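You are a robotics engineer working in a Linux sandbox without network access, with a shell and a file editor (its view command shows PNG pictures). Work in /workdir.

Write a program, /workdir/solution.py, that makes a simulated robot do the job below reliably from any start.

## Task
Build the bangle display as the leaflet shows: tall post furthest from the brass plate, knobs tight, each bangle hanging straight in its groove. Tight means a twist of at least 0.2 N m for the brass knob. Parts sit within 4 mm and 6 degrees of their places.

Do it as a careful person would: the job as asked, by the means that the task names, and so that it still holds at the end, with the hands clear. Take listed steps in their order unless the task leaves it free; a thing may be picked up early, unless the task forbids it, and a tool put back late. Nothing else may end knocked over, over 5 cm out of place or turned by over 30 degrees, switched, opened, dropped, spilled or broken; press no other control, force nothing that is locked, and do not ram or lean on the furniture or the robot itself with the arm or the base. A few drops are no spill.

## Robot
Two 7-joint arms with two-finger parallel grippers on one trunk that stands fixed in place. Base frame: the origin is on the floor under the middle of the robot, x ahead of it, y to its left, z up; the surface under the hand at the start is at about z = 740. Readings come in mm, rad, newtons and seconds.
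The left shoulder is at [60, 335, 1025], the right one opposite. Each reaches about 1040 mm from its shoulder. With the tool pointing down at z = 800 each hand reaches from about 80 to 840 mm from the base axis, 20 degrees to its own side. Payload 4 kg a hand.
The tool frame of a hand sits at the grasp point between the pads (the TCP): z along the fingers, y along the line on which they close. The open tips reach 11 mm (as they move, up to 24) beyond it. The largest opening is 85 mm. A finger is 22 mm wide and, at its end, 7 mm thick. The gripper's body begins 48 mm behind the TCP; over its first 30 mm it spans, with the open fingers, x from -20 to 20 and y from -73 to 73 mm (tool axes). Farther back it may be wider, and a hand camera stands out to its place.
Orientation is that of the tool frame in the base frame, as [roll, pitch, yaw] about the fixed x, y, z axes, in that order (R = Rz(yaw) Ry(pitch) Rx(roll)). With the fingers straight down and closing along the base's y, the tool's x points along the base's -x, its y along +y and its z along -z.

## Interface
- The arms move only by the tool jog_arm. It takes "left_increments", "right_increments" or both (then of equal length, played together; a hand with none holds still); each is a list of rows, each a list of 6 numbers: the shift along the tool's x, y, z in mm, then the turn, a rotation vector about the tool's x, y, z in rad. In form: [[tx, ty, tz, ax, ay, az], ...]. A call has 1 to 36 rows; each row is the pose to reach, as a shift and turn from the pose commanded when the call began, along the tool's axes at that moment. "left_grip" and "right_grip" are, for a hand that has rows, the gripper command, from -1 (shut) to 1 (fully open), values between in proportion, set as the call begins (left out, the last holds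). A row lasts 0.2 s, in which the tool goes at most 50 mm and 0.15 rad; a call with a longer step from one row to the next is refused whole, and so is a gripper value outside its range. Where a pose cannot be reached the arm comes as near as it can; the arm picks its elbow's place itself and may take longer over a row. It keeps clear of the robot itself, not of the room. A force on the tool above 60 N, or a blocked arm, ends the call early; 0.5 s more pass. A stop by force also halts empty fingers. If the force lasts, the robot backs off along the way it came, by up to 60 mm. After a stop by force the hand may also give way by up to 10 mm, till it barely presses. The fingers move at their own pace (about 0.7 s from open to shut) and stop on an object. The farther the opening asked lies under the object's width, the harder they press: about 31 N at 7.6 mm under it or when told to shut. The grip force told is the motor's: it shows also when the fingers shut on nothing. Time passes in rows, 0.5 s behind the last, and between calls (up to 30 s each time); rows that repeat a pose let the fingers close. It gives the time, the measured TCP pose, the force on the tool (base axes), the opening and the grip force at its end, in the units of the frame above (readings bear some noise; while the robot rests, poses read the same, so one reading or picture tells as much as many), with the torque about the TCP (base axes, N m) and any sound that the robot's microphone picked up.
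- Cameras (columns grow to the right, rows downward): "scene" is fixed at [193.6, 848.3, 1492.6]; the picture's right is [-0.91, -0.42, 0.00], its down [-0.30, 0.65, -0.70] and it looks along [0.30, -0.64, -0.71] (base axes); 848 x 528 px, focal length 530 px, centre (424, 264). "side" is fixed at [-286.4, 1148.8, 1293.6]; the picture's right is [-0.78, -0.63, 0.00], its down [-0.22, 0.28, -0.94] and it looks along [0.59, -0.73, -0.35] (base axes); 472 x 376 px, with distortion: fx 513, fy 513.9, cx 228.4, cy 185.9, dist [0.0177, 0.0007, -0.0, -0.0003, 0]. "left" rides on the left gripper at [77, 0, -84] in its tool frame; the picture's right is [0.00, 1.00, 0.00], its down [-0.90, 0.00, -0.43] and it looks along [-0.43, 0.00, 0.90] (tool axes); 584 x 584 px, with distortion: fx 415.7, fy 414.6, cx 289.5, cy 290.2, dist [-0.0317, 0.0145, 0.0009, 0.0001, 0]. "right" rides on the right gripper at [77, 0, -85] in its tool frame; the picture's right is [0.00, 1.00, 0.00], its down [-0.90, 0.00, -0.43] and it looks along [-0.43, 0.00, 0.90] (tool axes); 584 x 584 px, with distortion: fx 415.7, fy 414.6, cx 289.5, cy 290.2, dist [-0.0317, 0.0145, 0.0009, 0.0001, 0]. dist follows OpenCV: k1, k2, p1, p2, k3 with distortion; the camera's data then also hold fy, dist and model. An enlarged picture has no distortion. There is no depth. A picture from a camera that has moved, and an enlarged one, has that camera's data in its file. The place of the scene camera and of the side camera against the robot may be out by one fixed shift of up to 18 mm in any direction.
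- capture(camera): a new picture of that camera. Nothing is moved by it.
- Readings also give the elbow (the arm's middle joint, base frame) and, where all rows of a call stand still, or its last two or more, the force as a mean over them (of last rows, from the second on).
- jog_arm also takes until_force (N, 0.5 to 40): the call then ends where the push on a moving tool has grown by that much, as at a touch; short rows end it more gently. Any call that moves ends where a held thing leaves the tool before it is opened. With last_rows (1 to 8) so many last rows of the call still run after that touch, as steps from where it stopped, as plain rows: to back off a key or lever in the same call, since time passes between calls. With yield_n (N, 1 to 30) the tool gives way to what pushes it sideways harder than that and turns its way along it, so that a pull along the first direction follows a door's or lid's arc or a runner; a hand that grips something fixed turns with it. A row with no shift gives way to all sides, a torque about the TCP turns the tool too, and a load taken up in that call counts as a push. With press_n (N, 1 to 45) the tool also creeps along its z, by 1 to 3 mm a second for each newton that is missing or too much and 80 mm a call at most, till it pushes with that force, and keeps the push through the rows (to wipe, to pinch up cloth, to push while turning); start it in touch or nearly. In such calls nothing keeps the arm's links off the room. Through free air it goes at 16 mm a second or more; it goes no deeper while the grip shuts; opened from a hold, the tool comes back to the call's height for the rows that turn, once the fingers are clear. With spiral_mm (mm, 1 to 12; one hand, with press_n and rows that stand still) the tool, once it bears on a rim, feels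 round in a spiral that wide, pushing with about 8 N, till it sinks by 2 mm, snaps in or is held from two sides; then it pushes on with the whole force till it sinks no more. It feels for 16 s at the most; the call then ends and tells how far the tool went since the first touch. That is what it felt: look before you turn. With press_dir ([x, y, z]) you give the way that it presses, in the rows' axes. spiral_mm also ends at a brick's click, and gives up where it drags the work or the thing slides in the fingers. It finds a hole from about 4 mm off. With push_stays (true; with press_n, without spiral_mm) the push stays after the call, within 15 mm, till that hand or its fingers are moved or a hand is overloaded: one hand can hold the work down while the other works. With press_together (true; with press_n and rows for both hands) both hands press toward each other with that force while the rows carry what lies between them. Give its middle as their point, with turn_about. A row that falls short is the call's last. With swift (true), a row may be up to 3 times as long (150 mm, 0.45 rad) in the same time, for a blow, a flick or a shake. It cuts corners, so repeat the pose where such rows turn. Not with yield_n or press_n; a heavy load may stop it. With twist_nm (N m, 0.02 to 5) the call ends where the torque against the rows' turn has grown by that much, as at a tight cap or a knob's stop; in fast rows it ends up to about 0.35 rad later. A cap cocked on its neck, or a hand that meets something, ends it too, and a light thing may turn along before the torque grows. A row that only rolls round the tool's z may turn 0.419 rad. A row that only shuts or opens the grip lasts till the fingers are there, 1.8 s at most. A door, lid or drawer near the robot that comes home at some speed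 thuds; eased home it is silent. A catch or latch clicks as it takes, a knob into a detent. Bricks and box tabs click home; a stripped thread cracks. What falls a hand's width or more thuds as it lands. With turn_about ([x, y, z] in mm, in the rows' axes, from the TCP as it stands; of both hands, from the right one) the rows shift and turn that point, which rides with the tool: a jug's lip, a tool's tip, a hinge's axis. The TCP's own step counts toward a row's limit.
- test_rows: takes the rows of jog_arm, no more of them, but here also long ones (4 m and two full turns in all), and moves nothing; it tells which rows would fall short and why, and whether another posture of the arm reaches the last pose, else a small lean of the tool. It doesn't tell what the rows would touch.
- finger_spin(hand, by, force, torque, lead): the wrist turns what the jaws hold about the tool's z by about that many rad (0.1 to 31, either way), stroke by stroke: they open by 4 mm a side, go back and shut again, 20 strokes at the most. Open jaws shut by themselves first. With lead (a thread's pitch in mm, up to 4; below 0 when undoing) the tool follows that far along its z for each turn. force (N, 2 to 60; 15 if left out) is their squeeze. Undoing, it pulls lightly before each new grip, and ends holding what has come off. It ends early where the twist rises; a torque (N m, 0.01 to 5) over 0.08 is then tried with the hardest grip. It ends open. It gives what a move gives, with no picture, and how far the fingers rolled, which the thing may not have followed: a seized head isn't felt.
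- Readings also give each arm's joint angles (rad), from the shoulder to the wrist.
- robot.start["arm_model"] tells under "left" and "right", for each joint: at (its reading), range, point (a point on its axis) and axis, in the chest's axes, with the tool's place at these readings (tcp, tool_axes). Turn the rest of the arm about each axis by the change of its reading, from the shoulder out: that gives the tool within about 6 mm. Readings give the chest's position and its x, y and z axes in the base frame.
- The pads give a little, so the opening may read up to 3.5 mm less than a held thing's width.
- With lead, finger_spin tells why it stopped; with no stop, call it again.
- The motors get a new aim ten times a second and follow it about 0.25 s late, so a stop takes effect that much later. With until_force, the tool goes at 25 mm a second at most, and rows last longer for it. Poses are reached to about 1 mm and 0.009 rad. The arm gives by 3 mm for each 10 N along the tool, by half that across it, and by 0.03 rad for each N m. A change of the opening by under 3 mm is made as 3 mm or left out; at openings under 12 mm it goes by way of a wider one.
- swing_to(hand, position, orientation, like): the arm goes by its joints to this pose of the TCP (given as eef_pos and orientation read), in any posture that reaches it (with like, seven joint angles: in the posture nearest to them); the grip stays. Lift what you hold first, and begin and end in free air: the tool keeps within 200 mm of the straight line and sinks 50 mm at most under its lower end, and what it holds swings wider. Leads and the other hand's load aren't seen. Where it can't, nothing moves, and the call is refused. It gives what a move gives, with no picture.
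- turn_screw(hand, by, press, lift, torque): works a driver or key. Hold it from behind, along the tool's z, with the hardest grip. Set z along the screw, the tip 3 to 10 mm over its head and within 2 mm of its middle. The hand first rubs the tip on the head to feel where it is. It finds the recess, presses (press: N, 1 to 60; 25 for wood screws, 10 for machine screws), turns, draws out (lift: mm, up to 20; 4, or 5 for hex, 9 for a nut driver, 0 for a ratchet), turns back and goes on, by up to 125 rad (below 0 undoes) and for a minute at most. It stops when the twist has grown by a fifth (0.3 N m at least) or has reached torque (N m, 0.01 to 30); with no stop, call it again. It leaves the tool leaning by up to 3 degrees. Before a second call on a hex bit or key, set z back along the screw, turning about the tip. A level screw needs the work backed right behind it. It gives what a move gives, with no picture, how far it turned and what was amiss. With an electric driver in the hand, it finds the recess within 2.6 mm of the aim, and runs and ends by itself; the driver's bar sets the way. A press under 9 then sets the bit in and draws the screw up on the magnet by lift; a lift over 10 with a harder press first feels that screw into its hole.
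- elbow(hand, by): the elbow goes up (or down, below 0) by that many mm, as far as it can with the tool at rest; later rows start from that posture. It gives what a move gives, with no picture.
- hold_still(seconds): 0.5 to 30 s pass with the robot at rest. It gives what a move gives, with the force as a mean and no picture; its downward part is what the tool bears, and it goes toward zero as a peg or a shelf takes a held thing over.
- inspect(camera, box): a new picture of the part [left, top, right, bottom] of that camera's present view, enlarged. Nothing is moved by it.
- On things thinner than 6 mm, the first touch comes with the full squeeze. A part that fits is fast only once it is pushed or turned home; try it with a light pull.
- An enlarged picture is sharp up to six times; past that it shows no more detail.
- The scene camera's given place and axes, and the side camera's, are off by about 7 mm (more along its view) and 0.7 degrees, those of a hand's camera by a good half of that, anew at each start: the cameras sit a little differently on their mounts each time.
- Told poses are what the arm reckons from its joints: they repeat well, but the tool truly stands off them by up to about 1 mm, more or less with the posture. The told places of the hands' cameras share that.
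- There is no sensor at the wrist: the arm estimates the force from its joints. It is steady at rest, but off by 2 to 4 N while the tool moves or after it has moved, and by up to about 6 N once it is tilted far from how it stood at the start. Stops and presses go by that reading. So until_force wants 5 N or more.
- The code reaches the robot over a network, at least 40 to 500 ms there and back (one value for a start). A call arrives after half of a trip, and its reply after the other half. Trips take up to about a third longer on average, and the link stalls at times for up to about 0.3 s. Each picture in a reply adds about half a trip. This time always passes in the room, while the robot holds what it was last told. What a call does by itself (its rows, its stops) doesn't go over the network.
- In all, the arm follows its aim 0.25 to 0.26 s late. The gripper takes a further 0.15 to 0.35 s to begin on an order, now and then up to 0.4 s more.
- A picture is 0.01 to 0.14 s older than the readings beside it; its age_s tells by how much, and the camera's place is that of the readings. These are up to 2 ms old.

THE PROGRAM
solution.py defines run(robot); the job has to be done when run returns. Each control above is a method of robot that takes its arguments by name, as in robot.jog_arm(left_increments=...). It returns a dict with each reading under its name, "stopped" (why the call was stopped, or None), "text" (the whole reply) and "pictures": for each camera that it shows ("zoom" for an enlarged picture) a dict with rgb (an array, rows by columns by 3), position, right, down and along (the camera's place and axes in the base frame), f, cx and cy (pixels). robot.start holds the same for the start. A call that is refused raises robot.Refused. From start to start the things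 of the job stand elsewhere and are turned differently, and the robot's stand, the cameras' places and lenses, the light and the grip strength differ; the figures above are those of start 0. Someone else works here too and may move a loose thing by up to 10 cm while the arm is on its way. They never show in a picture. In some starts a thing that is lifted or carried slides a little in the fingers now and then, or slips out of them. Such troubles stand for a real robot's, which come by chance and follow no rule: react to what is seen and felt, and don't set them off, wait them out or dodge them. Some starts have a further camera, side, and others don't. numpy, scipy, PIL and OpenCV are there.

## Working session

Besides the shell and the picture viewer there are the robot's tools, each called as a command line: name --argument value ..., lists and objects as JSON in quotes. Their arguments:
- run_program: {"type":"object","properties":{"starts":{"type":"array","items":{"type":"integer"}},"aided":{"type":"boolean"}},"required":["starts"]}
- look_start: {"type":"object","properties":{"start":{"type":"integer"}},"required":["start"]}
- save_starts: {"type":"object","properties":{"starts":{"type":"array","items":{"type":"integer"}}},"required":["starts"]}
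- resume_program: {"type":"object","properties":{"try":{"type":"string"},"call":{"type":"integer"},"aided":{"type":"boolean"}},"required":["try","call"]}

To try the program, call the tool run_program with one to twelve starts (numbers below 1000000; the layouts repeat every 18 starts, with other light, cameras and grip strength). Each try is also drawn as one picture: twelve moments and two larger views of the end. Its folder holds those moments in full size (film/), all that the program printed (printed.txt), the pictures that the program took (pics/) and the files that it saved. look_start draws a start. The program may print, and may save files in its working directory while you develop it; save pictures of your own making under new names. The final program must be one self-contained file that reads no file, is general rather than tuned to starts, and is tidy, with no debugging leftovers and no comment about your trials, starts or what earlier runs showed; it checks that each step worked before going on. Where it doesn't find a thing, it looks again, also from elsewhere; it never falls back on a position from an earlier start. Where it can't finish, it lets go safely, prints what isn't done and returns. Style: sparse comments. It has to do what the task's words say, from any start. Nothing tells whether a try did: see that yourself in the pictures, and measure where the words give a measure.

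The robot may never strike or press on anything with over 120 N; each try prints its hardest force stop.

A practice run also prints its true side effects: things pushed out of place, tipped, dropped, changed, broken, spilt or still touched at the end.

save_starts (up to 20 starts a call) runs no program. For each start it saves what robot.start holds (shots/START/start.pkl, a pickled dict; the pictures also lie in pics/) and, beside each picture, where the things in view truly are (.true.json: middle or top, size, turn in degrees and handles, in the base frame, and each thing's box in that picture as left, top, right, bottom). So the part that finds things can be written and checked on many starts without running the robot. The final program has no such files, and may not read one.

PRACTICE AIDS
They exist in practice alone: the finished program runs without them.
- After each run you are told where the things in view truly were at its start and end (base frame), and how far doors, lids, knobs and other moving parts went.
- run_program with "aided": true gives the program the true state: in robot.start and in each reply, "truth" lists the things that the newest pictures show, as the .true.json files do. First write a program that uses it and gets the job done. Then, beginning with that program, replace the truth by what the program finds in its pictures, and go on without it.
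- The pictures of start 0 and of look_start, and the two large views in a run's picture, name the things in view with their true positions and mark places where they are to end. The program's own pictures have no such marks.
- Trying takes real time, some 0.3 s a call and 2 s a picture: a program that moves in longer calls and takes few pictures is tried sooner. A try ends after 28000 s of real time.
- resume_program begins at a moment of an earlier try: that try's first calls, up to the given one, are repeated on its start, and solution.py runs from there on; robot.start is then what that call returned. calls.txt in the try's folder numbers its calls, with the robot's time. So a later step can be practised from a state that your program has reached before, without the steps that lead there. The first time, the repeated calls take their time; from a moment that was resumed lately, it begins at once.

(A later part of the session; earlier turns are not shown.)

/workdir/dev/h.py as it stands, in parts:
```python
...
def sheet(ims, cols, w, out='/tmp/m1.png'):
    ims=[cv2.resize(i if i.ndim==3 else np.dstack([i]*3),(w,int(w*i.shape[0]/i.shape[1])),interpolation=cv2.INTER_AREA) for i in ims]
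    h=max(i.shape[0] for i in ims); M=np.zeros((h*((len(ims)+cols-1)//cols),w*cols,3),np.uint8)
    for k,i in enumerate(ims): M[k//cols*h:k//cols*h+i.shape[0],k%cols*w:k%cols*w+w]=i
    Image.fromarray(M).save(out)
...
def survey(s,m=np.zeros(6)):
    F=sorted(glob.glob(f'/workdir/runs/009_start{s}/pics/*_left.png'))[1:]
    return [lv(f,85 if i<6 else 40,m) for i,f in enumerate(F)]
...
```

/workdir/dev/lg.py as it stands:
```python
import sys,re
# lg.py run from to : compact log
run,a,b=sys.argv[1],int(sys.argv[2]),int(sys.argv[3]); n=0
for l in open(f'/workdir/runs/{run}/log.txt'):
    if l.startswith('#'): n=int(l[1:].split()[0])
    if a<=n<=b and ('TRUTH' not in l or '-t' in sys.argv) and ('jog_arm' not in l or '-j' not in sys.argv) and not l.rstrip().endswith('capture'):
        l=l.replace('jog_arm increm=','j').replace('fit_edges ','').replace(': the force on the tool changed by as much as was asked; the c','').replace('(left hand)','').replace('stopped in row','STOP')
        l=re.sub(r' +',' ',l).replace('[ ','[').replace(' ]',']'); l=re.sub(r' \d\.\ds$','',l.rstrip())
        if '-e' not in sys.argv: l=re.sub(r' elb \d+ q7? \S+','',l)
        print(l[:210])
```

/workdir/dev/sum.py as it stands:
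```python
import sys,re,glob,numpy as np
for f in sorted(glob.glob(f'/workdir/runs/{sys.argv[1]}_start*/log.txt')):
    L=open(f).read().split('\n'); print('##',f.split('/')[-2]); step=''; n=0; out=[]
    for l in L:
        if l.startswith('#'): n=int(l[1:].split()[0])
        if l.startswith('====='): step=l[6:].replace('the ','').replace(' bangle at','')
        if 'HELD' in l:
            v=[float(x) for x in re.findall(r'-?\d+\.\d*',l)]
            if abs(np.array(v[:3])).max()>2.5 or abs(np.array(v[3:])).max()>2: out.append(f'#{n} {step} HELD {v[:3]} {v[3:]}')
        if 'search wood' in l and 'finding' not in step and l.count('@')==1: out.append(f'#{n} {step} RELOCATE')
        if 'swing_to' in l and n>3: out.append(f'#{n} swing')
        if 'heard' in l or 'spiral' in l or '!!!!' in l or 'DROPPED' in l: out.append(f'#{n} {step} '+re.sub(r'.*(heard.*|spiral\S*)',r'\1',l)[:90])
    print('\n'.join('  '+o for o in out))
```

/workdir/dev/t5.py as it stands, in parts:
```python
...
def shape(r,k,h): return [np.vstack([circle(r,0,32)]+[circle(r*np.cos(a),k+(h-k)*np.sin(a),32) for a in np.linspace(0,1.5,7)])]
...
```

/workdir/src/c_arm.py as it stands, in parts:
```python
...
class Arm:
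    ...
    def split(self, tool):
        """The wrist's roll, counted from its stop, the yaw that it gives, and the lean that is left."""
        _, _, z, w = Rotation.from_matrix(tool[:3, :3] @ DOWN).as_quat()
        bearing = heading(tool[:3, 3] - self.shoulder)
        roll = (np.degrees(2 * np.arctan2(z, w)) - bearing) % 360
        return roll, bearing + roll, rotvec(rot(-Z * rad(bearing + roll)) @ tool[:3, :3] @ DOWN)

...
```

run_program --starts '[118,119,120,121,122,123,124,125,126,127,128,129]'

```text
start 118: the program ran to its end; ended at 895 s after 397 calls; force stops 0; side effects: none; picture: runs/022_start118/film.png
truly, at the start (base frame, mm): display plinth middle [550.0, 177.0, 755.0], turned -109.0 degrees; short post middle [434.0, 403.0, 828.0], turned -84.0 degrees; velvet bar middle [495.0, 560.0, 764.0], turned 6.0 degrees; green chunky bangle middle [434.0, -139.0, 786.0], turned -88.0 degrees; green chunky bangle middle [539.0, -168.0, 786.0], turned -88.0 degrees; blue chunky bangle middle [537.0, -72.0, 786.0], turned -88.0 degrees; blue chunky bangle middle [432.0, -44.0, 786.0], turned -88.0 degrees; purple chunky bangle middle [436.0, -203.0, 786.0], turned -88.0 degrees; purple chunky bangle middle [537.0, -106.0, 786.0], turned -88.0 degrees; tall post middle [584.0, 418.0, 873.0], turned -84.0 degrees; velvet bar middle [502.0, 485.0, 764.0], turned 6.0 degrees; red chunky bangle middle [433.0, -76.0, 786.0], turned -88.0 degrees; red chunky bangle middle [540.0, -200.0, 786.0], turned -88.0 degrees; orange chunky bangle middle [538.0, -138.0, 786.0], turned -88.0 degrees; orange chunky bangle middle [435.0, -171.0, 786.0], turned -88.0 degrees; yellow chunky bangle middle [536.0, -40.0, 786.0], turned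 -88.0 degrees
truly, at the end (base frame, mm): display plinth middle [550.0, 177.0, 755.0], turned -109.0 degrees; short post middle [504.0, 193.0, 827.0], turned -109.0 degrees; velvet bar middle [596.0, 162.0, 967.0], turned -109.0 degrees; green chunky bangle middle [519.0, 235.0, 862.0], turned -108.0 degrees; green chunky bangle middle [490.0, 150.0, 862.0], turned -108.0 degrees; blue chunky bangle middle [530.0, 267.0, 862.0], turned -108.0 degrees; blue chunky bangle middle [479.0, 119.0, 862.0], turned -109.0 degrees; purple chunky bangle middle [540.0, 299.0, 862.0], turned -108.0 degrees; purple chunky bangle middle [470.0, 87.0, 862.0], turned -109.0 degrees; tall post middle [595.0, 162.0, 872.0], turned -109.0 degrees; velvet bar middle [505.0, 193.0, 877.0], turned -109.0 degrees; red chunky bangle middle [611.0, 204.0, 952.0], turned -109.0 degrees; red chunky bangle middle [581.0, 120.0, 952.0], turned -108.0 degrees; orange chunky bangle middle [570.0, 89.0, 952.0], turned -109.0 degrees; orange chunky bangle middle [621.0, 235.0, 952.0], turned -110.0 degrees; yellow chunky bangle middle [559.0, 57.0, 952.0], turned -109.0 degrees
#397 The display is built.

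start 119: the program ran to its end; ended at 787 s after 423 calls; force stops 0; side effects: none; picture: runs/022_start119/film.png
truly, at the start (base frame, mm): display plinth middle [525.0, 197.0, 755.0], turned -83.0 degrees; short post middle [432.0, 409.0, 828.0], turned -96.0 degrees; velvet bar middle [523.0, 551.0, 764.0], turned -6.0 degrees; green chunky bangle middle [438.0, -130.0, 786.0], turned -88.0 degrees; green chunky bangle middle [544.0, -158.0, 786.0], turned -88.0 degrees; blue chunky bangle middle [540.0, -62.0, 786.0], turned -88.0 degrees; blue chunky bangle middle [435.0, -36.0, 786.0], turned -88.0 degrees; purple chunky bangle middle [441.0, -194.0, 786.0], turned -88.0 degrees; purple chunky bangle middle [541.0, -95.0, 786.0], turned -88.0 degrees; tall post middle [582.0, 393.0, 873.0], turned -96.0 degrees; velvet bar middle [371.0, 388.0, 764.0], turned -99.0 degrees; red chunky bangle middle [436.0, -68.0, 786.0], turned -88.0 degrees; red chunky bangle middle [545.0, -190.0, 786.0], turned -88.0 degrees; orange chunky bangle middle [542.0, -127.0, 786.0], turned -88.0 degrees; orange chunky bangle middle [440.0, -162.0, 786.0], turned -88.0 degrees; yellow chunky bangle middle [538.0, -30.0, 786.0], turned -88.0 degrees
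truly, at the end (base frame, mm): display plinth middle [525.0, 197.0, 755.0], turned -83.0 degrees; short post middle [477.0, 192.0, 827.0], turned -82.0 degrees; velvet bar middle [478.0, 192.0, 877.0], turned -83.0 degrees; green chunky bangle middle [472.0, 236.0, 862.0], turned -83.0 degrees; green chunky bangle middle [483.0, 147.0, 862.0], turned -83.0 degrees; blue chunky bangle middle [468.0, 269.0, 862.0], turned -83.0 degrees; blue chunky bangle middle [487.0, 113.0, 862.0], turned -83.0 degrees; purple chunky bangle middle [464.0, 303.0, 862.0], turned -83.0 degrees; purple chunky bangle middle [491.0, 81.0, 862.0], turned -83.0 degrees; tall post middle [573.0, 203.0, 872.0], turned -83.0 degrees; velvet bar middle [573.0, 203.0, 967.0], turned 97.0 degrees; red chunky bangle middle [567.0, 248.0, 952.0], turned -83.0 degrees; red chunky bangle middle [578.0, 160.0, 952.0], turned -83.0 degrees; orange chunky bangle middle [582.0, 126.0, 952.0], turned -83.0 degrees; orange chunky bangle middle [563.0, 281.0, 952.0], turned -83.0 degrees; yellow chunky bangle middle [586.0, 93.0, 952.0], turned -83.0 degrees
#423 The display is built.

start 120: the program ran to its end; ended at 968 s after 416 calls; force stops 0; side effects: none; picture: runs/022_start120/film.png
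truly, at the start (base frame, mm): display plinth middle [536.0, 114.0, 755.0], turned -102.0 degrees; short post middle [465.0, 347.0, 828.0], turned -94.0 degrees; velvet bar middle [551.0, 492.0, 764.0], turned -4.0 degrees; green chunky bangle middle [471.0, -191.0, 786.0], turned -84.0 degrees; green chunky bangle middle [577.0, -212.0, 786.0], turned -84.0 degrees; blue chunky bangle middle [567.0, -116.0, 786.0], turned -84.0 degrees; blue chunky bangle middle [461.0, -97.0, 786.0], turned -84.0 degrees; purple chunky bangle middle [477.0, -254.0, 786.0], turned -84.0 degrees; purple chunky bangle middle [571.0, -149.0, 786.0], turned -84.0 degrees; tall post middle [614.0, 337.0, 873.0], turned -94.0 degrees; velvet bar middle [505.0, 429.0, 764.0], turned -10.0 degrees; red chunky bangle middle [464.0, -129.0, 786.0], turned -84.0 degrees; red chunky bangle middle [581.0, -243.0, 786.0], turned -84.0 degrees; orange chunky bangle middle [574.0, -181.0, 786.0], turned -84.0 degrees; orange chunky bangle middle [474.0, -223.0, 786.0], turned -84.0 degrees; yellow chunky bangle middle [564.0, -84.0, 786.0], turned -84.0 degrees
truly, at the end (base frame, mm): display plinth middle [536.0, 114.0, 755.0], turned -102.0 degrees; short post middle [489.0, 124.0, 827.0], turned -100.0 degrees; velvet bar middle [583.0, 105.0, 967.0], turned -102.0 degrees; green chunky bangle middle [479.0, 80.0, 862.0], turned -102.0 degrees; green chunky bangle middle [499.0, 168.0, 862.0], turned -102.0 degrees; blue chunky bangle middle [506.0, 201.0, 862.0], turned -102.0 degrees; blue chunky bangle middle [472.0, 47.0, 862.0], turned -103.0 degrees; purple chunky bangle middle [513.0, 233.0, 862.0], turned -101.0 degrees; purple chunky bangle middle [465.0, 15.0, 862.0], turned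 -103.0 degrees; tall post middle [583.0, 105.0, 872.0], turned -100.0 degrees; velvet bar middle [489.0, 124.0, 877.0], turned -102.0 degrees; red chunky bangle middle [592.0, 148.0, 952.0], turned -102.0 degrees; red chunky bangle middle [573.0, 61.0, 952.0], turned -102.0 degrees; orange chunky bangle middle [600.0, 181.0, 952.0], turned -102.0 degrees; orange chunky bangle middle [566.0, 29.0, 952.0], turned -102.0 degrees; yellow chunky bangle middle [559.0, -4.0, 952.0], turned -101.0 degrees
#416 The display is built.

start 121: the program ran to its end; ended at 807 s after 429 calls; force stops 0; side effects: none; picture: runs/022_start121/film.png
truly, at the start (base frame, mm): display plinth middle [469.0, 145.0, 755.0], turned -60.0 degrees; short post middle [379.0, 400.0, 828.0], turned -95.0 degrees; velvet bar middle [405.0, 566.0, 764.0], turned -178.0 degrees; green chunky bangle middle [402.0, -153.0, 786.0], turned -86.0 degrees; green chunky bangle middle [508.0, -177.0, 786.0], turned -86.0 degrees; blue chunky bangle middle [501.0, -81.0, 786.0], turned -86.0 degrees; blue chunky bangle middle [395.0, -59.0, 786.0], turned -86.0 degrees; purple chunky bangle middle [407.0, -217.0, 786.0], turned -86.0 degrees; purple chunky bangle middle [503.0, -114.0, 786.0], turned -86.0 degrees; tall post middle [529.0, 387.0, 873.0], turned -95.0 degrees; velvet bar middle [460.0, 468.0, 764.0], turned -5.0 degrees; red chunky bangle middle [397.0, -90.0, 786.0], turned -86.0 degrees; red chunky bangle middle [511.0, -209.0, 786.0], turned -86.0 degrees; orange chunky bangle middle [506.0, -146.0, 786.0], turned -86.0 degrees; orange chunky bangle middle [404.0, -185.0, 786.0], turned -86.0 degrees; yellow chunky bangle middle [498.0, -49.0, 786.0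], turned -86.0 degrees
truly, at the end (base frame, mm): display plinth middle [469.0, 145.0, 755.0], turned -60.0 degrees; short post middle [427.0, 121.0, 827.0], turned -59.0 degrees; velvet bar middle [510.0, 169.0, 967.0], turned 120.0 degrees; green chunky bangle middle [450.0, 83.0, 862.0], turned -59.0 degrees; green chunky bangle middle [404.0, 160.0, 862.0], turned -57.0 degrees; blue chunky bangle middle [387.0, 188.0, 862.0], turned -58.0 degrees; blue chunky bangle middle [467.0, 54.0, 862.0], turned -59.0 degrees; purple chunky bangle middle [370.0, 217.0, 862.0], turned -58.0 degrees; purple chunky bangle middle [484.0, 26.0, 862.0], turned -58.0 degrees; tall post middle [510.0, 169.0, 872.0], turned -60.0 degrees; velvet bar middle [427.0, 121.0, 877.0], turned -59.0 degrees; red chunky bangle middle [488.0, 207.0, 952.0], turned -60.0 degrees; red chunky bangle middle [533.0, 130.0, 952.0], turned -60.0 degrees; orange chunky bangle middle [470.0, 237.0, 952.0], turned -58.0 degrees; orange chunky bangle middle [549.0, 102.0, 952.0], turned -60.0 degrees; yellow chunky bangle middle [566.0, 74.0, 952.0], turned -60.0 degrees
#429 The display is built.

start 122: the program ran to its end; ended at 785 s after 400 calls; force stops 0; side effects: none; picture: runs/022_start122/film.png
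truly, at the start (base frame, mm): display plinth middle [500.0, 175.0, 755.0], turned -66.0 degrees; short post middle [343.0, 405.0, 828.0], turned -89.0 degrees; velvet bar middle [416.0, 555.0, 764.0], turned 1.0 degrees; green chunky bangle middle [427.0, -133.0, 786.0], turned -98.0 degrees; green chunky bangle middle [526.0, -180.0, 786.0], turned -98.0 degrees; blue chunky bangle middle [539.0, -85.0, 786.0], turned -98.0 degrees; blue chunky bangle middle [441.0, -40.0, 786.0], turned -98.0 degrees; purple chunky bangle middle [418.0, -197.0, 786.0], turned -98.0 degrees; purple chunky bangle middle [535.0, -118.0, 786.0], turned -98.0 degrees; tall post middle [493.0, 406.0, 873.0], turned -89.0 degrees; velvet bar middle [417.0, 480.0, 764.0], turned 1.0 degrees; red chunky bangle middle [436.0, -71.0, 786.0], turned -98.0 degrees; red chunky bangle middle [521.0, -211.0, 786.0], turned -98.0 degrees; orange chunky bangle middle [530.0, -150.0, 786.0], turned -98.0 degrees; orange chunky bangle middle [423.0, -165.0, 786.0], turned -98.0 degrees; yellow chunky bangle middle [544.0, -53.0, 786.0], turned -98.0 degrees
truly, at the end (base frame, mm): display plinth middle [500.0, 175.0, 755.0], turned -66.0 degrees; short post middle [456.0, 155.0, 827.0], turned -65.0 degrees; velvet bar middle [544.0, 194.0, 967.0], turned -65.0 degrees; green chunky bangle middle [475.0, 114.0, 862.0], turned -66.0 degrees; green chunky bangle middle [438.0, 197.0, 862.0], turned -65.0 degrees; blue chunky bangle middle [425.0, 227.0, 862.0], turned -66.0 degrees; blue chunky bangle middle [488.0, 84.0, 862.0], turned -66.0 degrees; purple chunky bangle middle [411.0, 257.0, 862.0], turned -65.0 degrees; purple chunky bangle middle [502.0, 54.0, 862.0], turned -67.0 degrees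; tall post middle [544.0, 194.0, 872.0], turned -65.0 degrees; velvet bar middle [456.0, 155.0, 877.0], turned -66.0 degrees; red chunky bangle middle [525.0, 235.0, 952.0], turned -66.0 degrees; red chunky bangle middle [562.0, 153.0, 952.0], turned -65.0 degrees; orange chunky bangle middle [512.0, 264.0, 952.0], turned -66.0 degrees; orange chunky bangle middle [576.0, 123.0, 952.0], turned -65.0 degrees; yellow chunky bangle middle [590.0, 93.0, 952.0], turned -65.0 degrees
#400 The display is built.

start 123: the program ran to its end; ended at 1100 s after 421 calls; force stops 0; side effects: none; picture: runs/022_start123/film.png
truly, at the start (base frame, mm): display plinth middle [516.0, 181.0, 755.0], turned -67.0 degrees; short post middle [367.0, 403.0, 828.0], turned -95.0 degrees; velvet bar middle [430.0, 558.0, 764.0], turned 165.0 degrees; green chunky bangle middle [448.0, -126.0, 786.0], turned -93.0 degrees; green chunky bangle middle [550.0, -164.0, 786.0], turned -93.0 degrees; blue chunky bangle middle [555.0, -68.0, 786.0], turned -93.0 degrees; blue chunky bangle middle [453.0, -32.0, 786.0], turned -93.0 degrees; purple chunky bangle middle [445.0, -190.0, 786.0], turned -93.0 degrees; purple chunky bangle middle [554.0, -101.0, 786.0], turned -93.0 degrees; tall post middle [516.0, 391.0, 873.0], turned -95.0 degrees; velvet bar middle [448.0, 472.0, 764.0], turned -5.0 degrees; red chunky bangle middle [452.0, -64.0, 786.0], turned -93.0 degrees; red chunky bangle middle [549.0, -196.0, 786.0], turned -93.0 degrees; orange chunky bangle middle [552.0, -133.0, 786.0], turned -93.0 degrees; orange chunky bangle middle [447.0, -158.0, 786.0], turned -93.0 degrees; yellow chunky bangle middle [557.0, -36.0, 786.0], turned -93.0 degrees
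truly, at the end (base frame, mm): display plinth middle [516.0, 181.0, 755.0], turned -67.0 degrees; short post middle [472.0, 162.0, 827.0], turned -65.0 degrees; velvet bar middle [560.0, 200.0, 967.0], turned 113.0 degrees; green chunky bangle middle [489.0, 121.0, 862.0], turned -67.0 degrees; green chunky bangle middle [454.0, 204.0, 862.0], turned -67.0 degrees; blue chunky bangle middle [441.0, 234.0, 862.0], turned -66.0 degrees; blue chunky bangle middle [502.0, 90.0, 862.0], turned -67.0 degrees; purple chunky bangle middle [428.0, 264.0, 862.0], turned -66.0 degrees; purple chunky bangle middle [516.0, 60.0, 862.0], turned -67.0 degrees; tall post middle [560.0, 200.0, 872.0], turned -67.0 degrees; velvet bar middle [472.0, 162.0, 877.0], turned -67.0 degrees; red chunky bangle middle [542.0, 241.0, 952.0], turned -66.0 degrees; red chunky bangle middle [578.0, 159.0, 952.0], turned -67.0 degrees; orange chunky bangle middle [529.0, 271.0, 952.0], turned -67.0 degrees; orange chunky bangle middle [591.0, 128.0, 952.0], turned -66.0 degrees; yellow chunky bangle middle [604.0, 99.0, 952.0], turned -67.0 degrees
#421 The display is built.

start 124: the program ran to its end; ended at 780 s after 397 calls; force stops 0; side effects: none; picture: runs/022_start124/film.png
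truly, at the start (base frame, mm): display plinth middle [503.0, 154.0, 755.0], turned -73.0 degrees; short post middle [352.0, 409.0, 828.0], turned -97.0 degrees; velvet bar middle [433.0, 574.0, 764.0], turned 12.0 degrees; green chunky bangle middle [412.0, -134.0, 786.0], turned -93.0 degrees; green chunky bangle middle [515.0, -171.0, 786.0], turned -93.0 degrees; blue chunky bangle middle [519.0, -75.0, 786.0], turned -93.0 degrees; blue chunky bangle middle [417.0, -39.0, 786.0], turned -93.0 degrees; purple chunky bangle middle [409.0, -198.0, 786.0], turned -93.0 degrees; purple chunky bangle middle [517.0, -108.0, 786.0], turned -93.0 degrees; tall post middle [501.0, 390.0, 873.0], turned -97.0 degrees; velvet bar middle [436.0, 474.0, 764.0], turned -7.0 degrees; red chunky bangle middle [415.0, -71.0, 786.0], turned -93.0 degrees; red chunky bangle middle [513.0, -203.0, 786.0], turned -93.0 degrees; orange chunky bangle middle [516.0, -140.0, 786.0], turned -93.0 degrees; orange chunky bangle middle [411.0, -166.0, 786.0], turned -93.0 degrees; yellow chunky bangle middle [521.0, -43.0, 786.0], turned -93.0 degrees
truly, at the end (base frame, mm): display plinth middle [503.0, 154.0, 755.0], turned -73.0 degrees; short post middle [458.0, 140.0, 827.0], turned -71.0 degrees; velvet bar middle [549.0, 168.0, 967.0], turned -73.0 degrees; green chunky bangle middle [470.0, 97.0, 862.0], turned -74.0 degrees; green chunky bangle middle [445.0, 183.0, 862.0], turned -73.0 degrees; blue chunky bangle middle [435.0, 215.0, 862.0], turned -73.0 degrees; blue chunky bangle middle [480.0, 65.0, 862.0], turned -73.0 degrees; purple chunky bangle middle [426.0, 246.0, 862.0], turned -75.0 degrees; purple chunky bangle middle [489.0, 33.0, 862.0], turned -74.0 degrees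; tall post middle [549.0, 168.0, 872.0], turned -71.0 degrees; velvet bar middle [458.0, 140.0, 877.0], turned -73.0 degrees; red chunky bangle middle [537.0, 211.0, 952.0], turned -74.0 degrees; red chunky bangle middle [562.0, 125.0, 952.0], turned -73.0 degrees; orange chunky bangle middle [572.0, 93.0, 952.0], turned -73.0 degrees; orange chunky bangle middle [526.0, 243.0, 952.0], turned -73.0 degrees; yellow chunky bangle middle [581.0, 63.0, 952.0], turned -74.0 degrees
#397 The display is built.

start 125: the program ran to its end; ended at 795 s after 420 calls; force stops 0; side effects: none; picture: runs/022_start125/film.png
truly, at the start (base frame, mm): display plinth middle [529.0, 98.0, 755.0], turned -72.0 degrees; short post middle [431.0, 335.0, 828.0], turned -75.0 degrees; velvet bar middle [410.0, 508.0, 764.0], turned -172.0 degrees; green chunky bangle middle [393.0, -185.0, 786.0], turned -92.0 degrees; green chunky bangle middle [495.0, -221.0, 786.0], turned -92.0 degrees; blue chunky bangle middle [499.0, -125.0, 786.0], turned -92.0 degrees; blue chunky bangle middle [397.0, -90.0, 786.0], turned -92.0 degrees; purple chunky bangle middle [390.0, -248.0, 786.0], turned -92.0 degrees; purple chunky bangle middle [498.0, -158.0, 786.0], turned -92.0 degrees; tall post middle [576.0, 374.0, 873.0], turned -75.0 degrees; velvet bar middle [484.0, 427.0, 764.0], turned 15.0 degrees; red chunky bangle middle [395.0, -122.0, 786.0], turned -92.0 degrees; red chunky bangle middle [494.0, -253.0, 786.0], turned -92.0 degrees; orange chunky bangle middle [496.0, -190.0, 786.0], turned -92.0 degrees; orange chunky bangle middle [391.0, -216.0, 786.0], turned -92.0 degrees; yellow chunky bangle middle [500.0, -93.0, 786.0], turned -92.0 degrees
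truly, at the end (base frame, mm): display plinth middle [529.0, 98.0, 755.0], turned -72.0 degrees; short post middle [483.0, 83.0, 827.0], turned -72.0 degrees; velvet bar middle [575.0, 113.0, 967.0], turned 109.0 degrees; green chunky bangle middle [497.0, 41.0, 862.0], turned -73.0 degrees; green chunky bangle middle [470.0, 126.0, 862.0], turned -72.0 degrees; blue chunky bangle middle [507.0, 8.0, 862.0], turned -73.0 degrees; blue chunky bangle middle [460.0, 157.0, 862.0], turned -71.0 degrees; purple chunky bangle middle [450.0, 190.0, 862.0], turned -73.0 degrees; purple chunky bangle middle [517.0, -23.0, 862.0], turned -73.0 degrees; tall post middle [575.0, 113.0, 872.0], turned -72.0 degrees; velvet bar middle [483.0, 83.0, 877.0], turned -73.0 degrees; red chunky bangle middle [560.0, 155.0, 952.0], turned -71.0 degrees; red chunky bangle middle [589.0, 71.0, 952.0], turned -71.0 degrees; orange chunky bangle middle [600.0, 38.0, 952.0], turned -72.0 degrees; orange chunky bangle middle [550.0, 187.0, 952.0], turned -72.0 degrees; yellow chunky bangle middle [610.0, 8.0, 952.0], turned -72.0 degrees
#420 The display is built.

start 126: the program ran to its end; ended at 736 s after 393 calls; force stops 0; side effects: none; picture: runs/022_start126/film.png
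truly, at the start (base frame, mm): display plinth middle [450.0, 183.0, 755.0], turned -68.0 degrees; short post middle [351.0, 404.0, 828.0], turned -89.0 degrees; velvet bar middle [425.0, 554.0, 764.0], turned 1.0 degrees; green chunky bangle middle [368.0, -141.0, 786.0], turned -92.0 degrees; green chunky bangle middle [471.0, -177.0, 786.0], turned -92.0 degrees; blue chunky bangle middle [475.0, -81.0, 786.0], turned -92.0 degrees; blue chunky bangle middle [372.0, -47.0, 786.0], turned -92.0 degrees; purple chunky bangle middle [366.0, -205.0, 786.0], turned -92.0 degrees; purple chunky bangle middle [473.0, -114.0, 786.0], turned -92.0 degrees; tall post middle [501.0, 405.0, 873.0], turned -89.0 degrees; velvet bar middle [426.0, 479.0, 764.0], turned 1.0 degrees; red chunky bangle middle [371.0, -79.0, 786.0], turned -92.0 degrees; red chunky bangle middle [470.0, -209.0, 786.0], turned -92.0 degrees; orange chunky bangle middle [472.0, -146.0, 786.0], turned -92.0 degrees; orange chunky bangle middle [367.0, -173.0, 786.0], turned -92.0 degrees; yellow chunky bangle middle [476.0, -49.0, 786.0], turned -92.0 degrees
truly, at the end (base frame, mm): display plinth middle [450.0, 183.0, 755.0], turned -68.0 degrees; short post middle [406.0, 165.0, 827.0], turned -68.0 degrees; velvet bar middle [495.0, 201.0, 967.0], turned -68.0 degrees; green chunky bangle middle [423.0, 124.0, 862.0], turned -68.0 degrees; green chunky bangle middle [389.0, 207.0, 862.0], turned -68.0 degrees; blue chunky bangle middle [376.0, 237.0, 862.0], turned -67.0 degrees; blue chunky bangle middle [435.0, 93.0, 862.0], turned -68.0 degrees; purple chunky bangle middle [364.0, 268.0, 862.0], turned -67.0 degrees; purple chunky bangle middle [447.0, 63.0, 862.0], turned -68.0 degrees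; tall post middle [495.0, 201.0, 872.0], turned -68.0 degrees; velvet bar middle [406.0, 165.0, 877.0], turned -68.0 degrees; red chunky bangle middle [478.0, 243.0, 952.0], turned -69.0 degrees; red chunky bangle middle [511.0, 160.0, 952.0], turned -68.0 degrees; orange chunky bangle middle [466.0, 274.0, 952.0], turned -69.0 degrees; orange chunky bangle middle [523.0, 129.0, 952.0], turned -68.0 degrees; yellow chunky bangle middle [536.0, 99.0, 952.0], turned -69.0 degrees
#393 The display is built.

start 127: the program ran to its end; ended at 920 s after 424 calls; force stops 0; side effects: none; picture: runs/022_start127/film.png
truly, at the start (base frame, mm): display plinth middle [579.0, 142.0, 755.0], turned -82.0 degrees; short post middle [415.0, 367.0, 828.0], turned -95.0 degrees; velvet bar middle [554.0, 494.0, 764.0], turned 174.0 degrees; green chunky bangle middle [456.0, -185.0, 786.0], turned -85.0 degrees; green chunky bangle middle [563.0, -208.0, 786.0], turned -85.0 degrees; blue chunky bangle middle [555.0, -113.0, 786.0], turned -85.0 degrees; blue chunky bangle middle [449.0, -90.0, 786.0], turned -85.0 degrees; purple chunky bangle middle [462.0, -248.0, 786.0], turned -85.0 degrees; purple chunky bangle middle [558.0, -146.0, 786.0], turned -85.0 degrees; tall post middle [564.0, 353.0, 873.0], turned -95.0 degrees; velvet bar middle [497.0, 435.0, 764.0], turned -5.0 degrees; red chunky bangle middle [452.0, -122.0, 786.0], turned -85.0 degrees; red chunky bangle middle [565.0, -240.0, 786.0], turned -85.0 degrees; orange chunky bangle middle [560.0, -178.0, 786.0], turned -85.0 degrees; orange chunky bangle middle [459.0, -217.0, 786.0], turned -85.0 degrees; yellow chunky bangle middle [553.0, -81.0, 786.0], turned -85.0 degrees
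truly, at the end (base frame, mm): display plinth middle [579.0, 142.0, 755.0], turned -82.0 degrees; short post middle [532.0, 135.0, 827.0], turned -82.0 degrees; velvet bar middle [627.0, 149.0, 967.0], turned 98.0 degrees; green chunky bangle middle [526.0, 179.0, 862.0], turned -82.0 degrees; green chunky bangle middle [538.0, 91.0, 862.0], turned -82.0 degrees; blue chunky bangle middle [522.0, 212.0, 862.0], turned -82.0 degrees; blue chunky bangle middle [543.0, 58.0, 862.0], turned -82.0 degrees; purple chunky bangle middle [517.0, 245.0, 862.0], turned -83.0 degrees; purple chunky bangle middle [548.0, 24.0, 862.0], turned -83.0 degrees; tall post middle [627.0, 149.0, 872.0], turned -82.0 degrees; velvet bar middle [532.0, 135.0, 877.0], turned -82.0 degrees; red chunky bangle middle [621.0, 193.0, 952.0], turned -82.0 degrees; red chunky bangle middle [633.0, 105.0, 952.0], turned -82.0 degrees; orange chunky bangle middle [638.0, 71.0, 952.0], turned -82.0 degrees; orange chunky bangle middle [617.0, 226.0, 952.0], turned -82.0 degrees; yellow chunky bangle middle [643.0, 39.0, 952.0], turned -82.0 degrees
#424 The display is built.

start 128: the program ran to its end; ended at 773 s after 416 calls; force stops 0; side effects: none; picture: runs/022_start128/film.png
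truly, at the start (base frame, mm): display plinth middle [528.0, 121.0, 755.0], turned -94.0 degrees; short post middle [349.0, 417.0, 828.0], turned -99.0 degrees; velvet bar middle [445.0, 554.0, 764.0], turned -9.0 degrees; green chunky bangle middle [402.0, -152.0, 786.0], turned -91.0 degrees; green chunky bangle middle [506.0, -185.0, 786.0], turned -91.0 degrees; blue chunky bangle middle [507.0, -89.0, 786.0], turned -91.0 degrees; blue chunky bangle middle [403.0, -58.0, 786.0], turned -91.0 degrees; purple chunky bangle middle [401.0, -216.0, 786.0], turned -91.0 degrees; purple chunky bangle middle [507.0, -123.0, 786.0], turned -91.0 degrees; tall post middle [497.0, 395.0, 873.0], turned -99.0 degrees; velvet bar middle [434.0, 480.0, 764.0], turned -9.0 degrees; red chunky bangle middle [403.0, -90.0, 786.0], turned -91.0 degrees; red chunky bangle middle [505.0, -217.0, 786.0], turned -91.0 degrees; orange chunky bangle middle [506.0, -155.0, 786.0], turned -91.0 degrees; orange chunky bangle middle [402.0, -184.0, 786.0], turned -91.0 degrees; yellow chunky bangle middle [507.0, -57.0, 786.0], turned -91.0 degrees
truly, at the end (base frame, mm): display plinth middle [528.0, 121.0, 755.0], turned -94.0 degrees; short post middle [480.0, 125.0, 827.0], turned -93.0 degrees; velvet bar middle [576.0, 117.0, 967.0], turned -94.0 degrees; green chunky bangle middle [478.0, 80.0, 862.0], turned -92.0 degrees; green chunky bangle middle [483.0, 170.0, 862.0], turned -93.0 degrees; blue chunky bangle middle [475.0, 47.0, 862.0], turned -92.0 degrees; blue chunky bangle middle [484.0, 202.0, 862.0], turned -92.0 degrees; purple chunky bangle middle [486.0, 236.0, 862.0], turned -93.0 degrees; purple chunky bangle middle [474.0, 14.0, 862.0], turned -93.0 degrees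; tall post middle [576.0, 117.0, 872.0], turned -94.0 degrees; velvet bar middle [480.0, 125.0, 877.0], turned -93.0 degrees; red chunky bangle middle [580.0, 162.0, 952.0], turned -93.0 degrees; red chunky bangle middle [573.0, 73.0, 952.0], turned -93.0 degrees; orange chunky bangle middle [570.0, 40.0, 952.0], turned -93.0 degrees; orange chunky bangle middle [582.0, 196.0, 952.0], turned -93.0 degrees; yellow chunky bangle middle [568.0, 7.0, 952.0], turned -93.0 degrees
#416 The display is built.

start 129: the program ran to its end; ended at 806 s after 427 calls; force stops 0; side effects: none; picture: runs/022_start129/film.png
truly, at the start (base frame, mm): display plinth middle [569.0, 134.0, 755.0], turned -97.0 degrees; short post middle [427.0, 351.0, 828.0], turned -84.0 degrees; velvet bar middle [469.0, 528.0, 764.0], turned 23.0 degrees; green chunky bangle middle [472.0, -202.0, 786.0], turned -90.0 degrees; green chunky bangle middle [576.0, -234.0, 786.0], turned -90.0 degrees; blue chunky bangle middle [576.0, -138.0, 786.0], turned -90.0 degrees; blue chunky bangle middle [473.0, -107.0, 786.0], turned -90.0 degrees; purple chunky bangle middle [472.0, -266.0, 786.0], turned -90.0 degrees; purple chunky bangle middle [576.0, -172.0, 786.0], turned -90.0 degrees; tall post middle [577.0, 366.0, 873.0], turned -84.0 degrees; velvet bar middle [494.0, 433.0, 764.0], turned 6.0 degrees; red chunky bangle middle [472.0, -139.0, 786.0], turned -90.0 degrees; red chunky bangle middle [576.0, -266.0, 786.0], turned -90.0 degrees; orange chunky bangle middle [576.0, -204.0, 786.0], turned -90.0 degrees; orange chunky bangle middle [472.0, -234.0, 786.0], turned -90.0 degrees; yellow chunky bangle middle [577.0, -106.0, 786.0], turned -90.0 degrees
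truly, at the end (base frame, mm): display plinth middle [569.0, 134.0, 755.0], turned -97.0 degrees; short post middle [521.0, 139.0, 827.0], turned -95.0 degrees; velvet bar middle [616.0, 128.0, 967.0], turned -97.0 degrees; green chunky bangle middle [527.0, 184.0, 862.0], turned -97.0 degrees; green chunky bangle middle [515.0, 95.0, 862.0], turned -97.0 degrees; blue chunky bangle middle [531.0, 217.0, 862.0], turned -97.0 degrees; blue chunky bangle middle [511.0, 62.0, 862.0], turned -98.0 degrees; purple chunky bangle middle [536.0, 249.0, 862.0], turned -97.0 degrees; purple chunky bangle middle [506.0, 29.0, 862.0], turned -97.0 degrees; tall post middle [616.0, 128.0, 872.0], turned -95.0 degrees; velvet bar middle [521.0, 139.0, 877.0], turned -98.0 degrees; red chunky bangle middle [622.0, 173.0, 952.0], turned -97.0 degrees; red chunky bangle middle [611.0, 84.0, 952.0], turned -97.0 degrees; orange chunky bangle middle [607.0, 50.0, 952.0], turned -97.0 degrees; orange chunky bangle middle [626.0, 206.0, 952.0], turned -97.0 degrees; yellow chunky bangle middle [602.0, 18.0, 952.0], turned -96.0 degrees
#95 the tall bar: the bar does not go home
#427 The display is built.
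```

```bash
cd /workdir/dev; python3 sum.py 022 | cut -c1-220 | head -50; python3 lg.py 022_start129 86 101 | cut -c1-190; ls ../runs/022_start129 ../runs/022_start129/film
```

```text
## 022_start118
  #25 short post HELD [-1.2, 0.3, -2.6] [0.1, -0.1, 0.1]
  #238 green left HELD [-1.8, 1.4, -3.3] [0.0, -0.0, 0.4]
  #267 red left HELD [-2.1, 0.9, -3.3] [-0.0, -0.0, 0.2]
  #342 purple right HELD [-0.7, 1.3, -3.2] [0.0, -0.0, -0.1]
  #397 last look !!!!! The display is built.
## 022_start119
  #25 short post HELD [-0.5, 0.0, -2.7] [-0.2, -0.3, -0.5]
  #83 tall bar HELD [-2.1, -0.0, 9.9] [0.0, -0.0, -0.1]
  #105 short knob HELD [3.1, -1.0, -1.2] [-0.0, -0.1, 0.0]
  #165 tall knob HELD [2.8, -0.8, 0.0] [-0.0, -0.0, -0.0]
  #255 green left HELD [-3.2, -1.0, 3.8] [-0.0, -0.0, 0.4]
  #315 blue left HELD [-2.7, -1.0, 3.5] [-0.0, -0.0, 0.2]
  #360 purple right HELD [-1.1, -2.6, 1.3] [-0.0, 0.0, -0.7]
  #423 last look !!!!! The display is built.
## 022_start120
  #45 tall post HELD [-3.1, -1.2, -0.6] [-0.0, -0.3, 0.5]
  #46 tall post HELD [-2.8, -0.9, -2.6] [-0.1, -0.3, 0.5]
  #345 orange left HELD [-1.1, -1.4, 2.9] [0.0, -0.0, -0.2]
  #416 last look !!!!! The display is built.
## 022_start121
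  #46 tall post HELD [-2.6, 0.2, 0.3] [-0.1, -0.5, -0.2]
  #113 short knob HELD [-0.1, -0.9, 4.3] [-0.0, -0.1, -0.0]
  #429 last look !!!!! The display is built.
## 022_start122
  #46 tall post HELD [0.1, 1.0, -2.8] [-0.1, -0.1, 0.2]
  #400 last look !!!!! The display is built.
## 022_start123
  #24 short post HELD [-2.4, 0.5, 2.6] [0.2, -0.5, 0.3]
  #46 tall post HELD [-0.3, 0.6, -2.6] [0.1, -0.0, 0.1]
  #269 green left HELD [-3.9, 1.2, -6.8] [0.0, 0.0, 0.3]
  #325 blue left HELD [-4.1, 1.3, -6.6] [0.0, -0.0, 0.2]
  #381 purple left HELD [-1.6, 1.0, -6.4] [0.0, -0.0, 0.1]
  #421 last look !!!!! The display is built.
## 022_start124
  #64 short bar HELD [0.5, -0.4, 7.7] [0.4, 0.5, 0.0]
  #329 orange left HELD [-1.2, -0.4, 3.2] [0.0, 0.0, 0.6]
  #397 last look !!!!! The display is built.
## 022_start125
  #24 short post HELD [1.2, -0.5, -8.0] [0.4, 2.0, -0.6]
  #25 short post HELD [-0.5, -0.3, -3.6] [0.2, 0.5, -0.3]
  #273 red left HELD [-0.7, -0.4, 2.6] [0.0, -0.0, -0.2]
  #420 last look !!!!! The display is built.
## 022_start126
  #353 purple left HELD [-2.0, -0.2, -6.0] [-0.0, 0.0, 0.4]
  #393 last look !!!!! The display is built.
## 022_start127
  #107 short knob HELD [-3.6, 1.4, -0.2] [0.0, -0.1, -0.0]
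  #424 last look !!!!! The display is built.
## 022_start128
 Bar q 0.74 (569.0 152.1 1023.6) yaw 84.2 tilt 0.7 d [0. -0.3 -0.4] [-0.1 0.5 0.2]
 HELD [-0.4 -0.3 0.] [0.1 0.5 -0.2]
 Post q 0.61 (617.1 127.8 749.4) yaw -96.2 tilt 0.3 d [0.2 0.2 -0.1] [0.2 0.1 -0.3]
#87 133.5 j5 -> [615.7 126.6 1035.9] yaw 84 lean 1 off [-0.1 0.2 -0.] F [-3.1 2.1 -0.9] o 40.0
#88 134.8 j4 until_=7 -> [616. 126.3 1017.3] yaw 84 lean 1 off [0.2 -0.1 -0.6] F [-1.9 0.8 -0.3] o 40.0
#89 135.8 j2 -> [615.8 126.4 1018.1] yaw 84 lean 1 off [0.3 -0.2 -0.4] F [-1.8 0.8 -0.5] o 40.0
#90 138.3 j9 until_=6 -> [616. 126.4 984.2] yaw 84 lean 1 off [0. 0. 0.] F [-0.3 1.8 1.9] o 40.0 STOP 9
#91 139.7 j4 press_=10 press_=[0.008999878500492074, 0.003592500360130739, 0.9999530469617754] -> [615.8 126.4 984.1] yaw 84 lean 1 off [-0.2 0. -0.1] F [-0.9 1.7 7.8] o 40.0
#92 140.8 j2 until_=6 -> [616. 125.9 984.2] yaw 84 lean 1 off [0. 0. 0.] F [-0.2 1.7 1.8] o 40.0 STOP 2
#93 142.1 j4 press_=10 press_=[0.006999942833473392, 0.006592444315540621, 0.9999537691704926] -> [615.9 126.1 984.1] yaw 84 lean 1 off [-0.1 0.2 -0.1] F [-1.1 1.6 9.3] o 40.0
#94 143.2 j2 until_=6 -> [615.6 126.7 984.2] yaw 84 lean 1 off [0. 0. 0.] F [-0.8 1.4 0.7] o 40.0 STOP 2
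#95 145.4 j8 -> [615.9 126.8 1035.5] yaw 84 lean 1 off [0.3 0.1 -0.4] F [-0.4 0.5 -3.3] o 40.0
!!!!! the tall bar: the bar does not go home
===== the tall bar
#96 147.0 j5 -> [568.6 152.5 1036.2] yaw 84 lean 1 off [0.3 0.7 0.2] F [-1. 0.1 -1.6] o 40.0
 Bar q 0.76 (568.4 153.3 1015.7) yaw 83.5 tilt 0.5 d [0.2 0.5 -8.] [0. -0.1 -0.1]
 HELD [-0.6 0.1 8.1] [0. 0.4 -0.]
 Post q 0.57 (617.2 128.4 749.2) yaw -96.2 tilt 0.4 d [-0.7 0.1 -0.2] [-0. 0.1 -0.]
#98 148.7 j5 -> [616.8 127. 1043.2] yaw 84 lean 1 off [0.5 0.4 -0.5] F [-1.8 -0.1 1.2] o 40.0
#99 150.1 j4 until_=7 -> [616.8 126.5 1024.5] yaw 84 lean 1 off [0.5 -0.1 -1.2] F [0.4 -0.6 0.5] o 40.0
#100 151.0 j2 -> [616.9 126.7 1027.2] yaw 84 lean 1 off [0.9 0.1 0.2] F [0.2 -0.3 0.7] o 40.0
#101 152.0 j2 -> [616.4 126.4 1025.4] yaw 84 lean 1 off [0.9 -0. -0.1] F [-1. -0.3 0.6] o 40.0
../runs/022_start129:
calls.txt
film
film.png
log.txt
pics
printed.txt
solution.py
views.pkl

../runs/022_start129/film:
00_0s.png
01_37s.png
02_59s.png
03_94s.png
04_123s.png
05_179s.png
06_226s.png
07_341s.png
08_428s.png
09_620s.png
10_725s.png
11_806s.png
```

View /workdir/runs/022_start129/film.png

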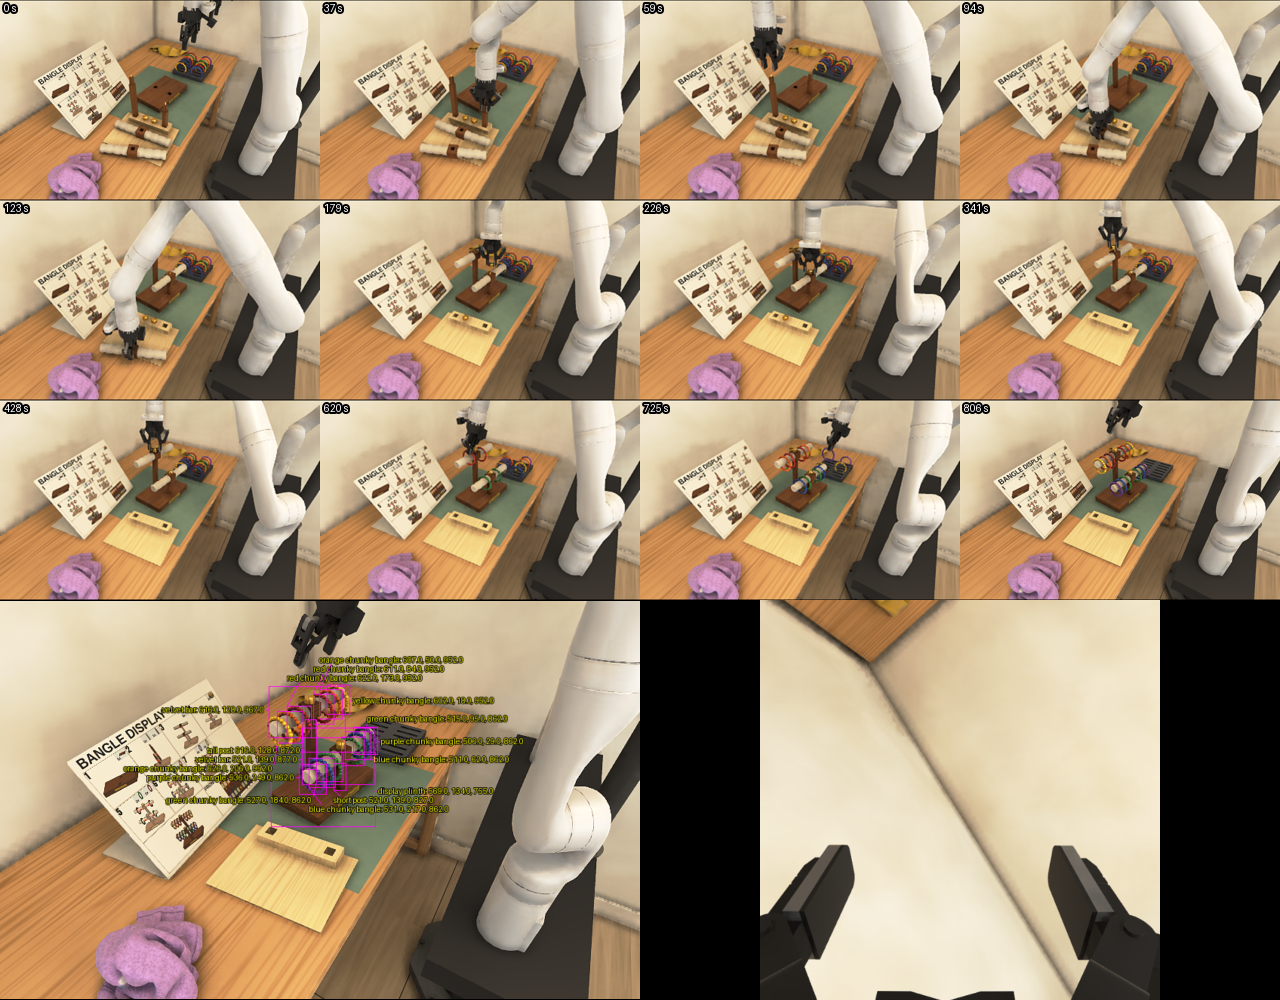

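```bash
cd /workdir/dev; cat > t33.py <<'EOF'
from h import *
import sys
ims=[]
for r in sorted(glob.glob('/workdir/runs/022_*')):
    F=sorted(glob.glob(r+'/pics/*_left.png'),key=lambda f:int(f.split('/')[-1].split('_')[0]))
    im=np.array(Image.open(F[-1]).convert('RGB')); cv2.putText(im,r[-3:],(4,28),0,1,(255,0,255),2); ims.append(im)
sheet(ims,4,380)
EOF
python3 t33.py; ls /workdir/pics | head; ls /workdir/runs/022_start129/pics | head -8
```

```text
000_left.json
000_left.png
000_right.json
000_right.png
000_scene.json
000_scene.png
000_side.json
000_side.png
```

View /tmp/m1.png

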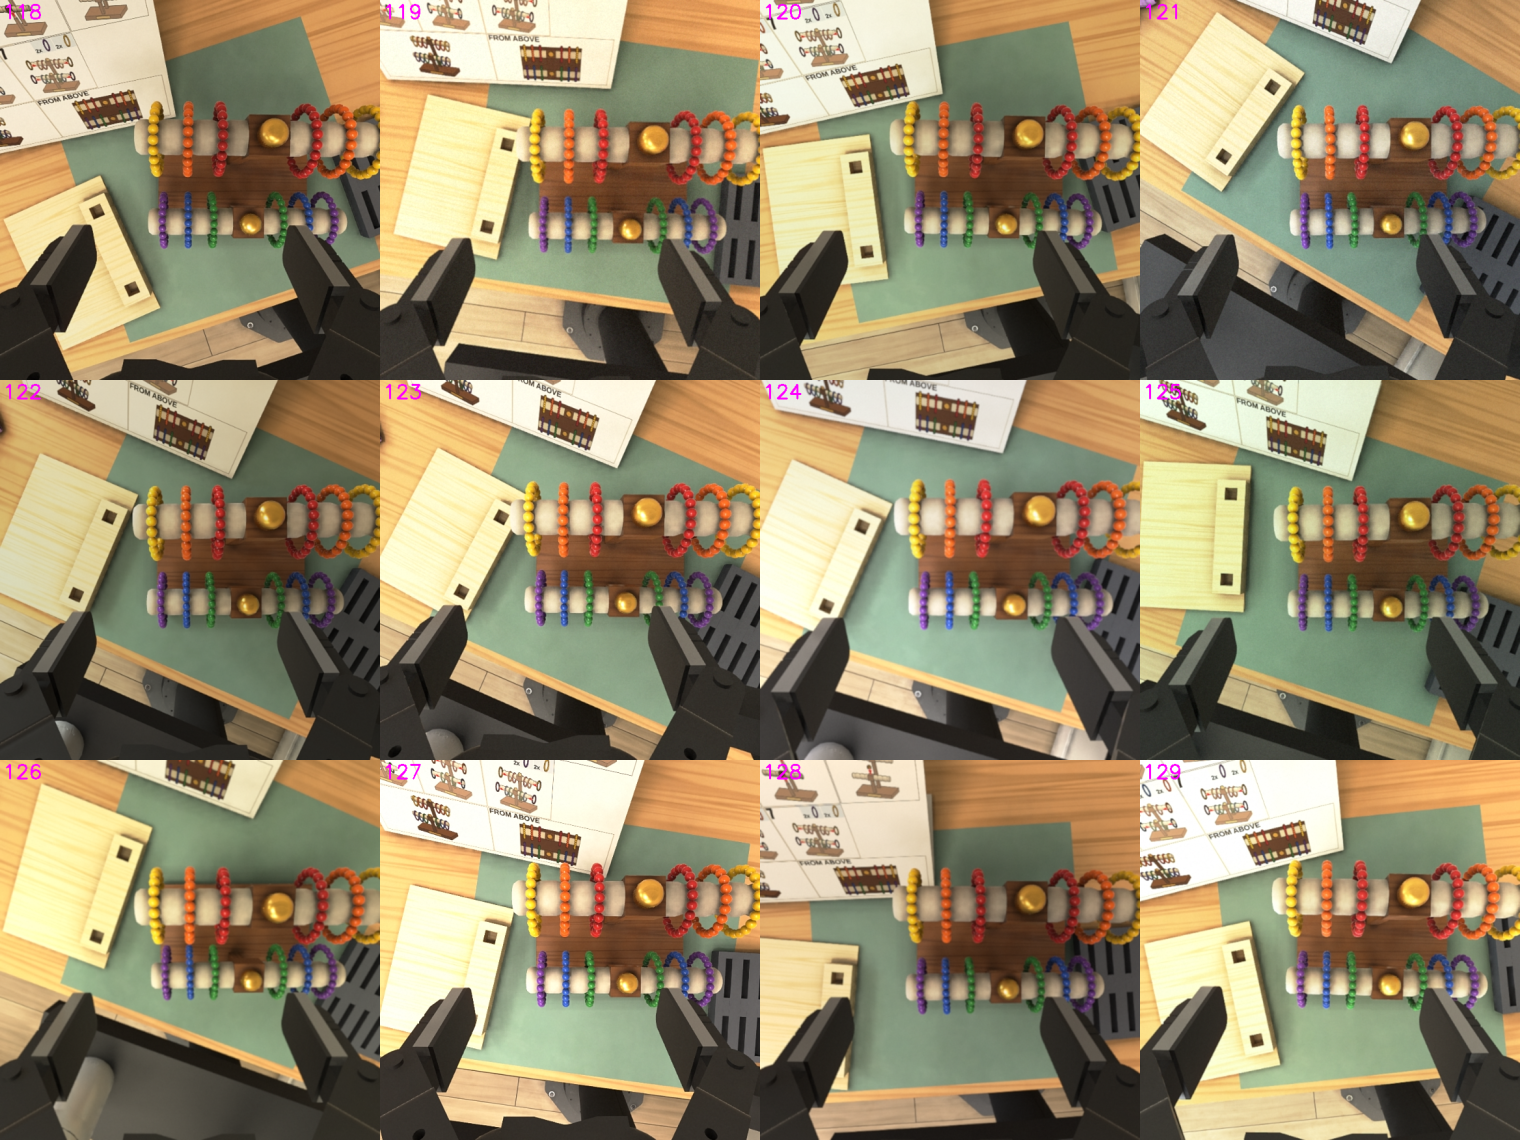

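```bash
cd /workdir/dev; cat > t34.py <<'EOF'
from h import *
C={118:(108,108),119:(171,63),120:(116,85),122:(183,52),123:(188,42),124:(186,36),125:(157,61),127:(170,82),128:(106,120),129:(136,82)}
ims=[]
for s,(u,v) in C.items():
    F=sorted(glob.glob(f'/workdir/runs/022_start{s}/pics/*_left.png'),key=lambda f:int(f.split('/')[-1].split('_')[0]))
    im=np.array(Image.open(F[-1]).convert('RGB')); k=im.shape[0]/380
    c=cv2.getRectSubPix(im,(120,90),(u*k,v*k)); ims.append(cv2.resize(c,None,fx=3,fy=3,interpolation=cv2.INTER_CUBIC))
sheet(ims,5,300)
EOF
python3 t34.py
```

```text
(no output)
```

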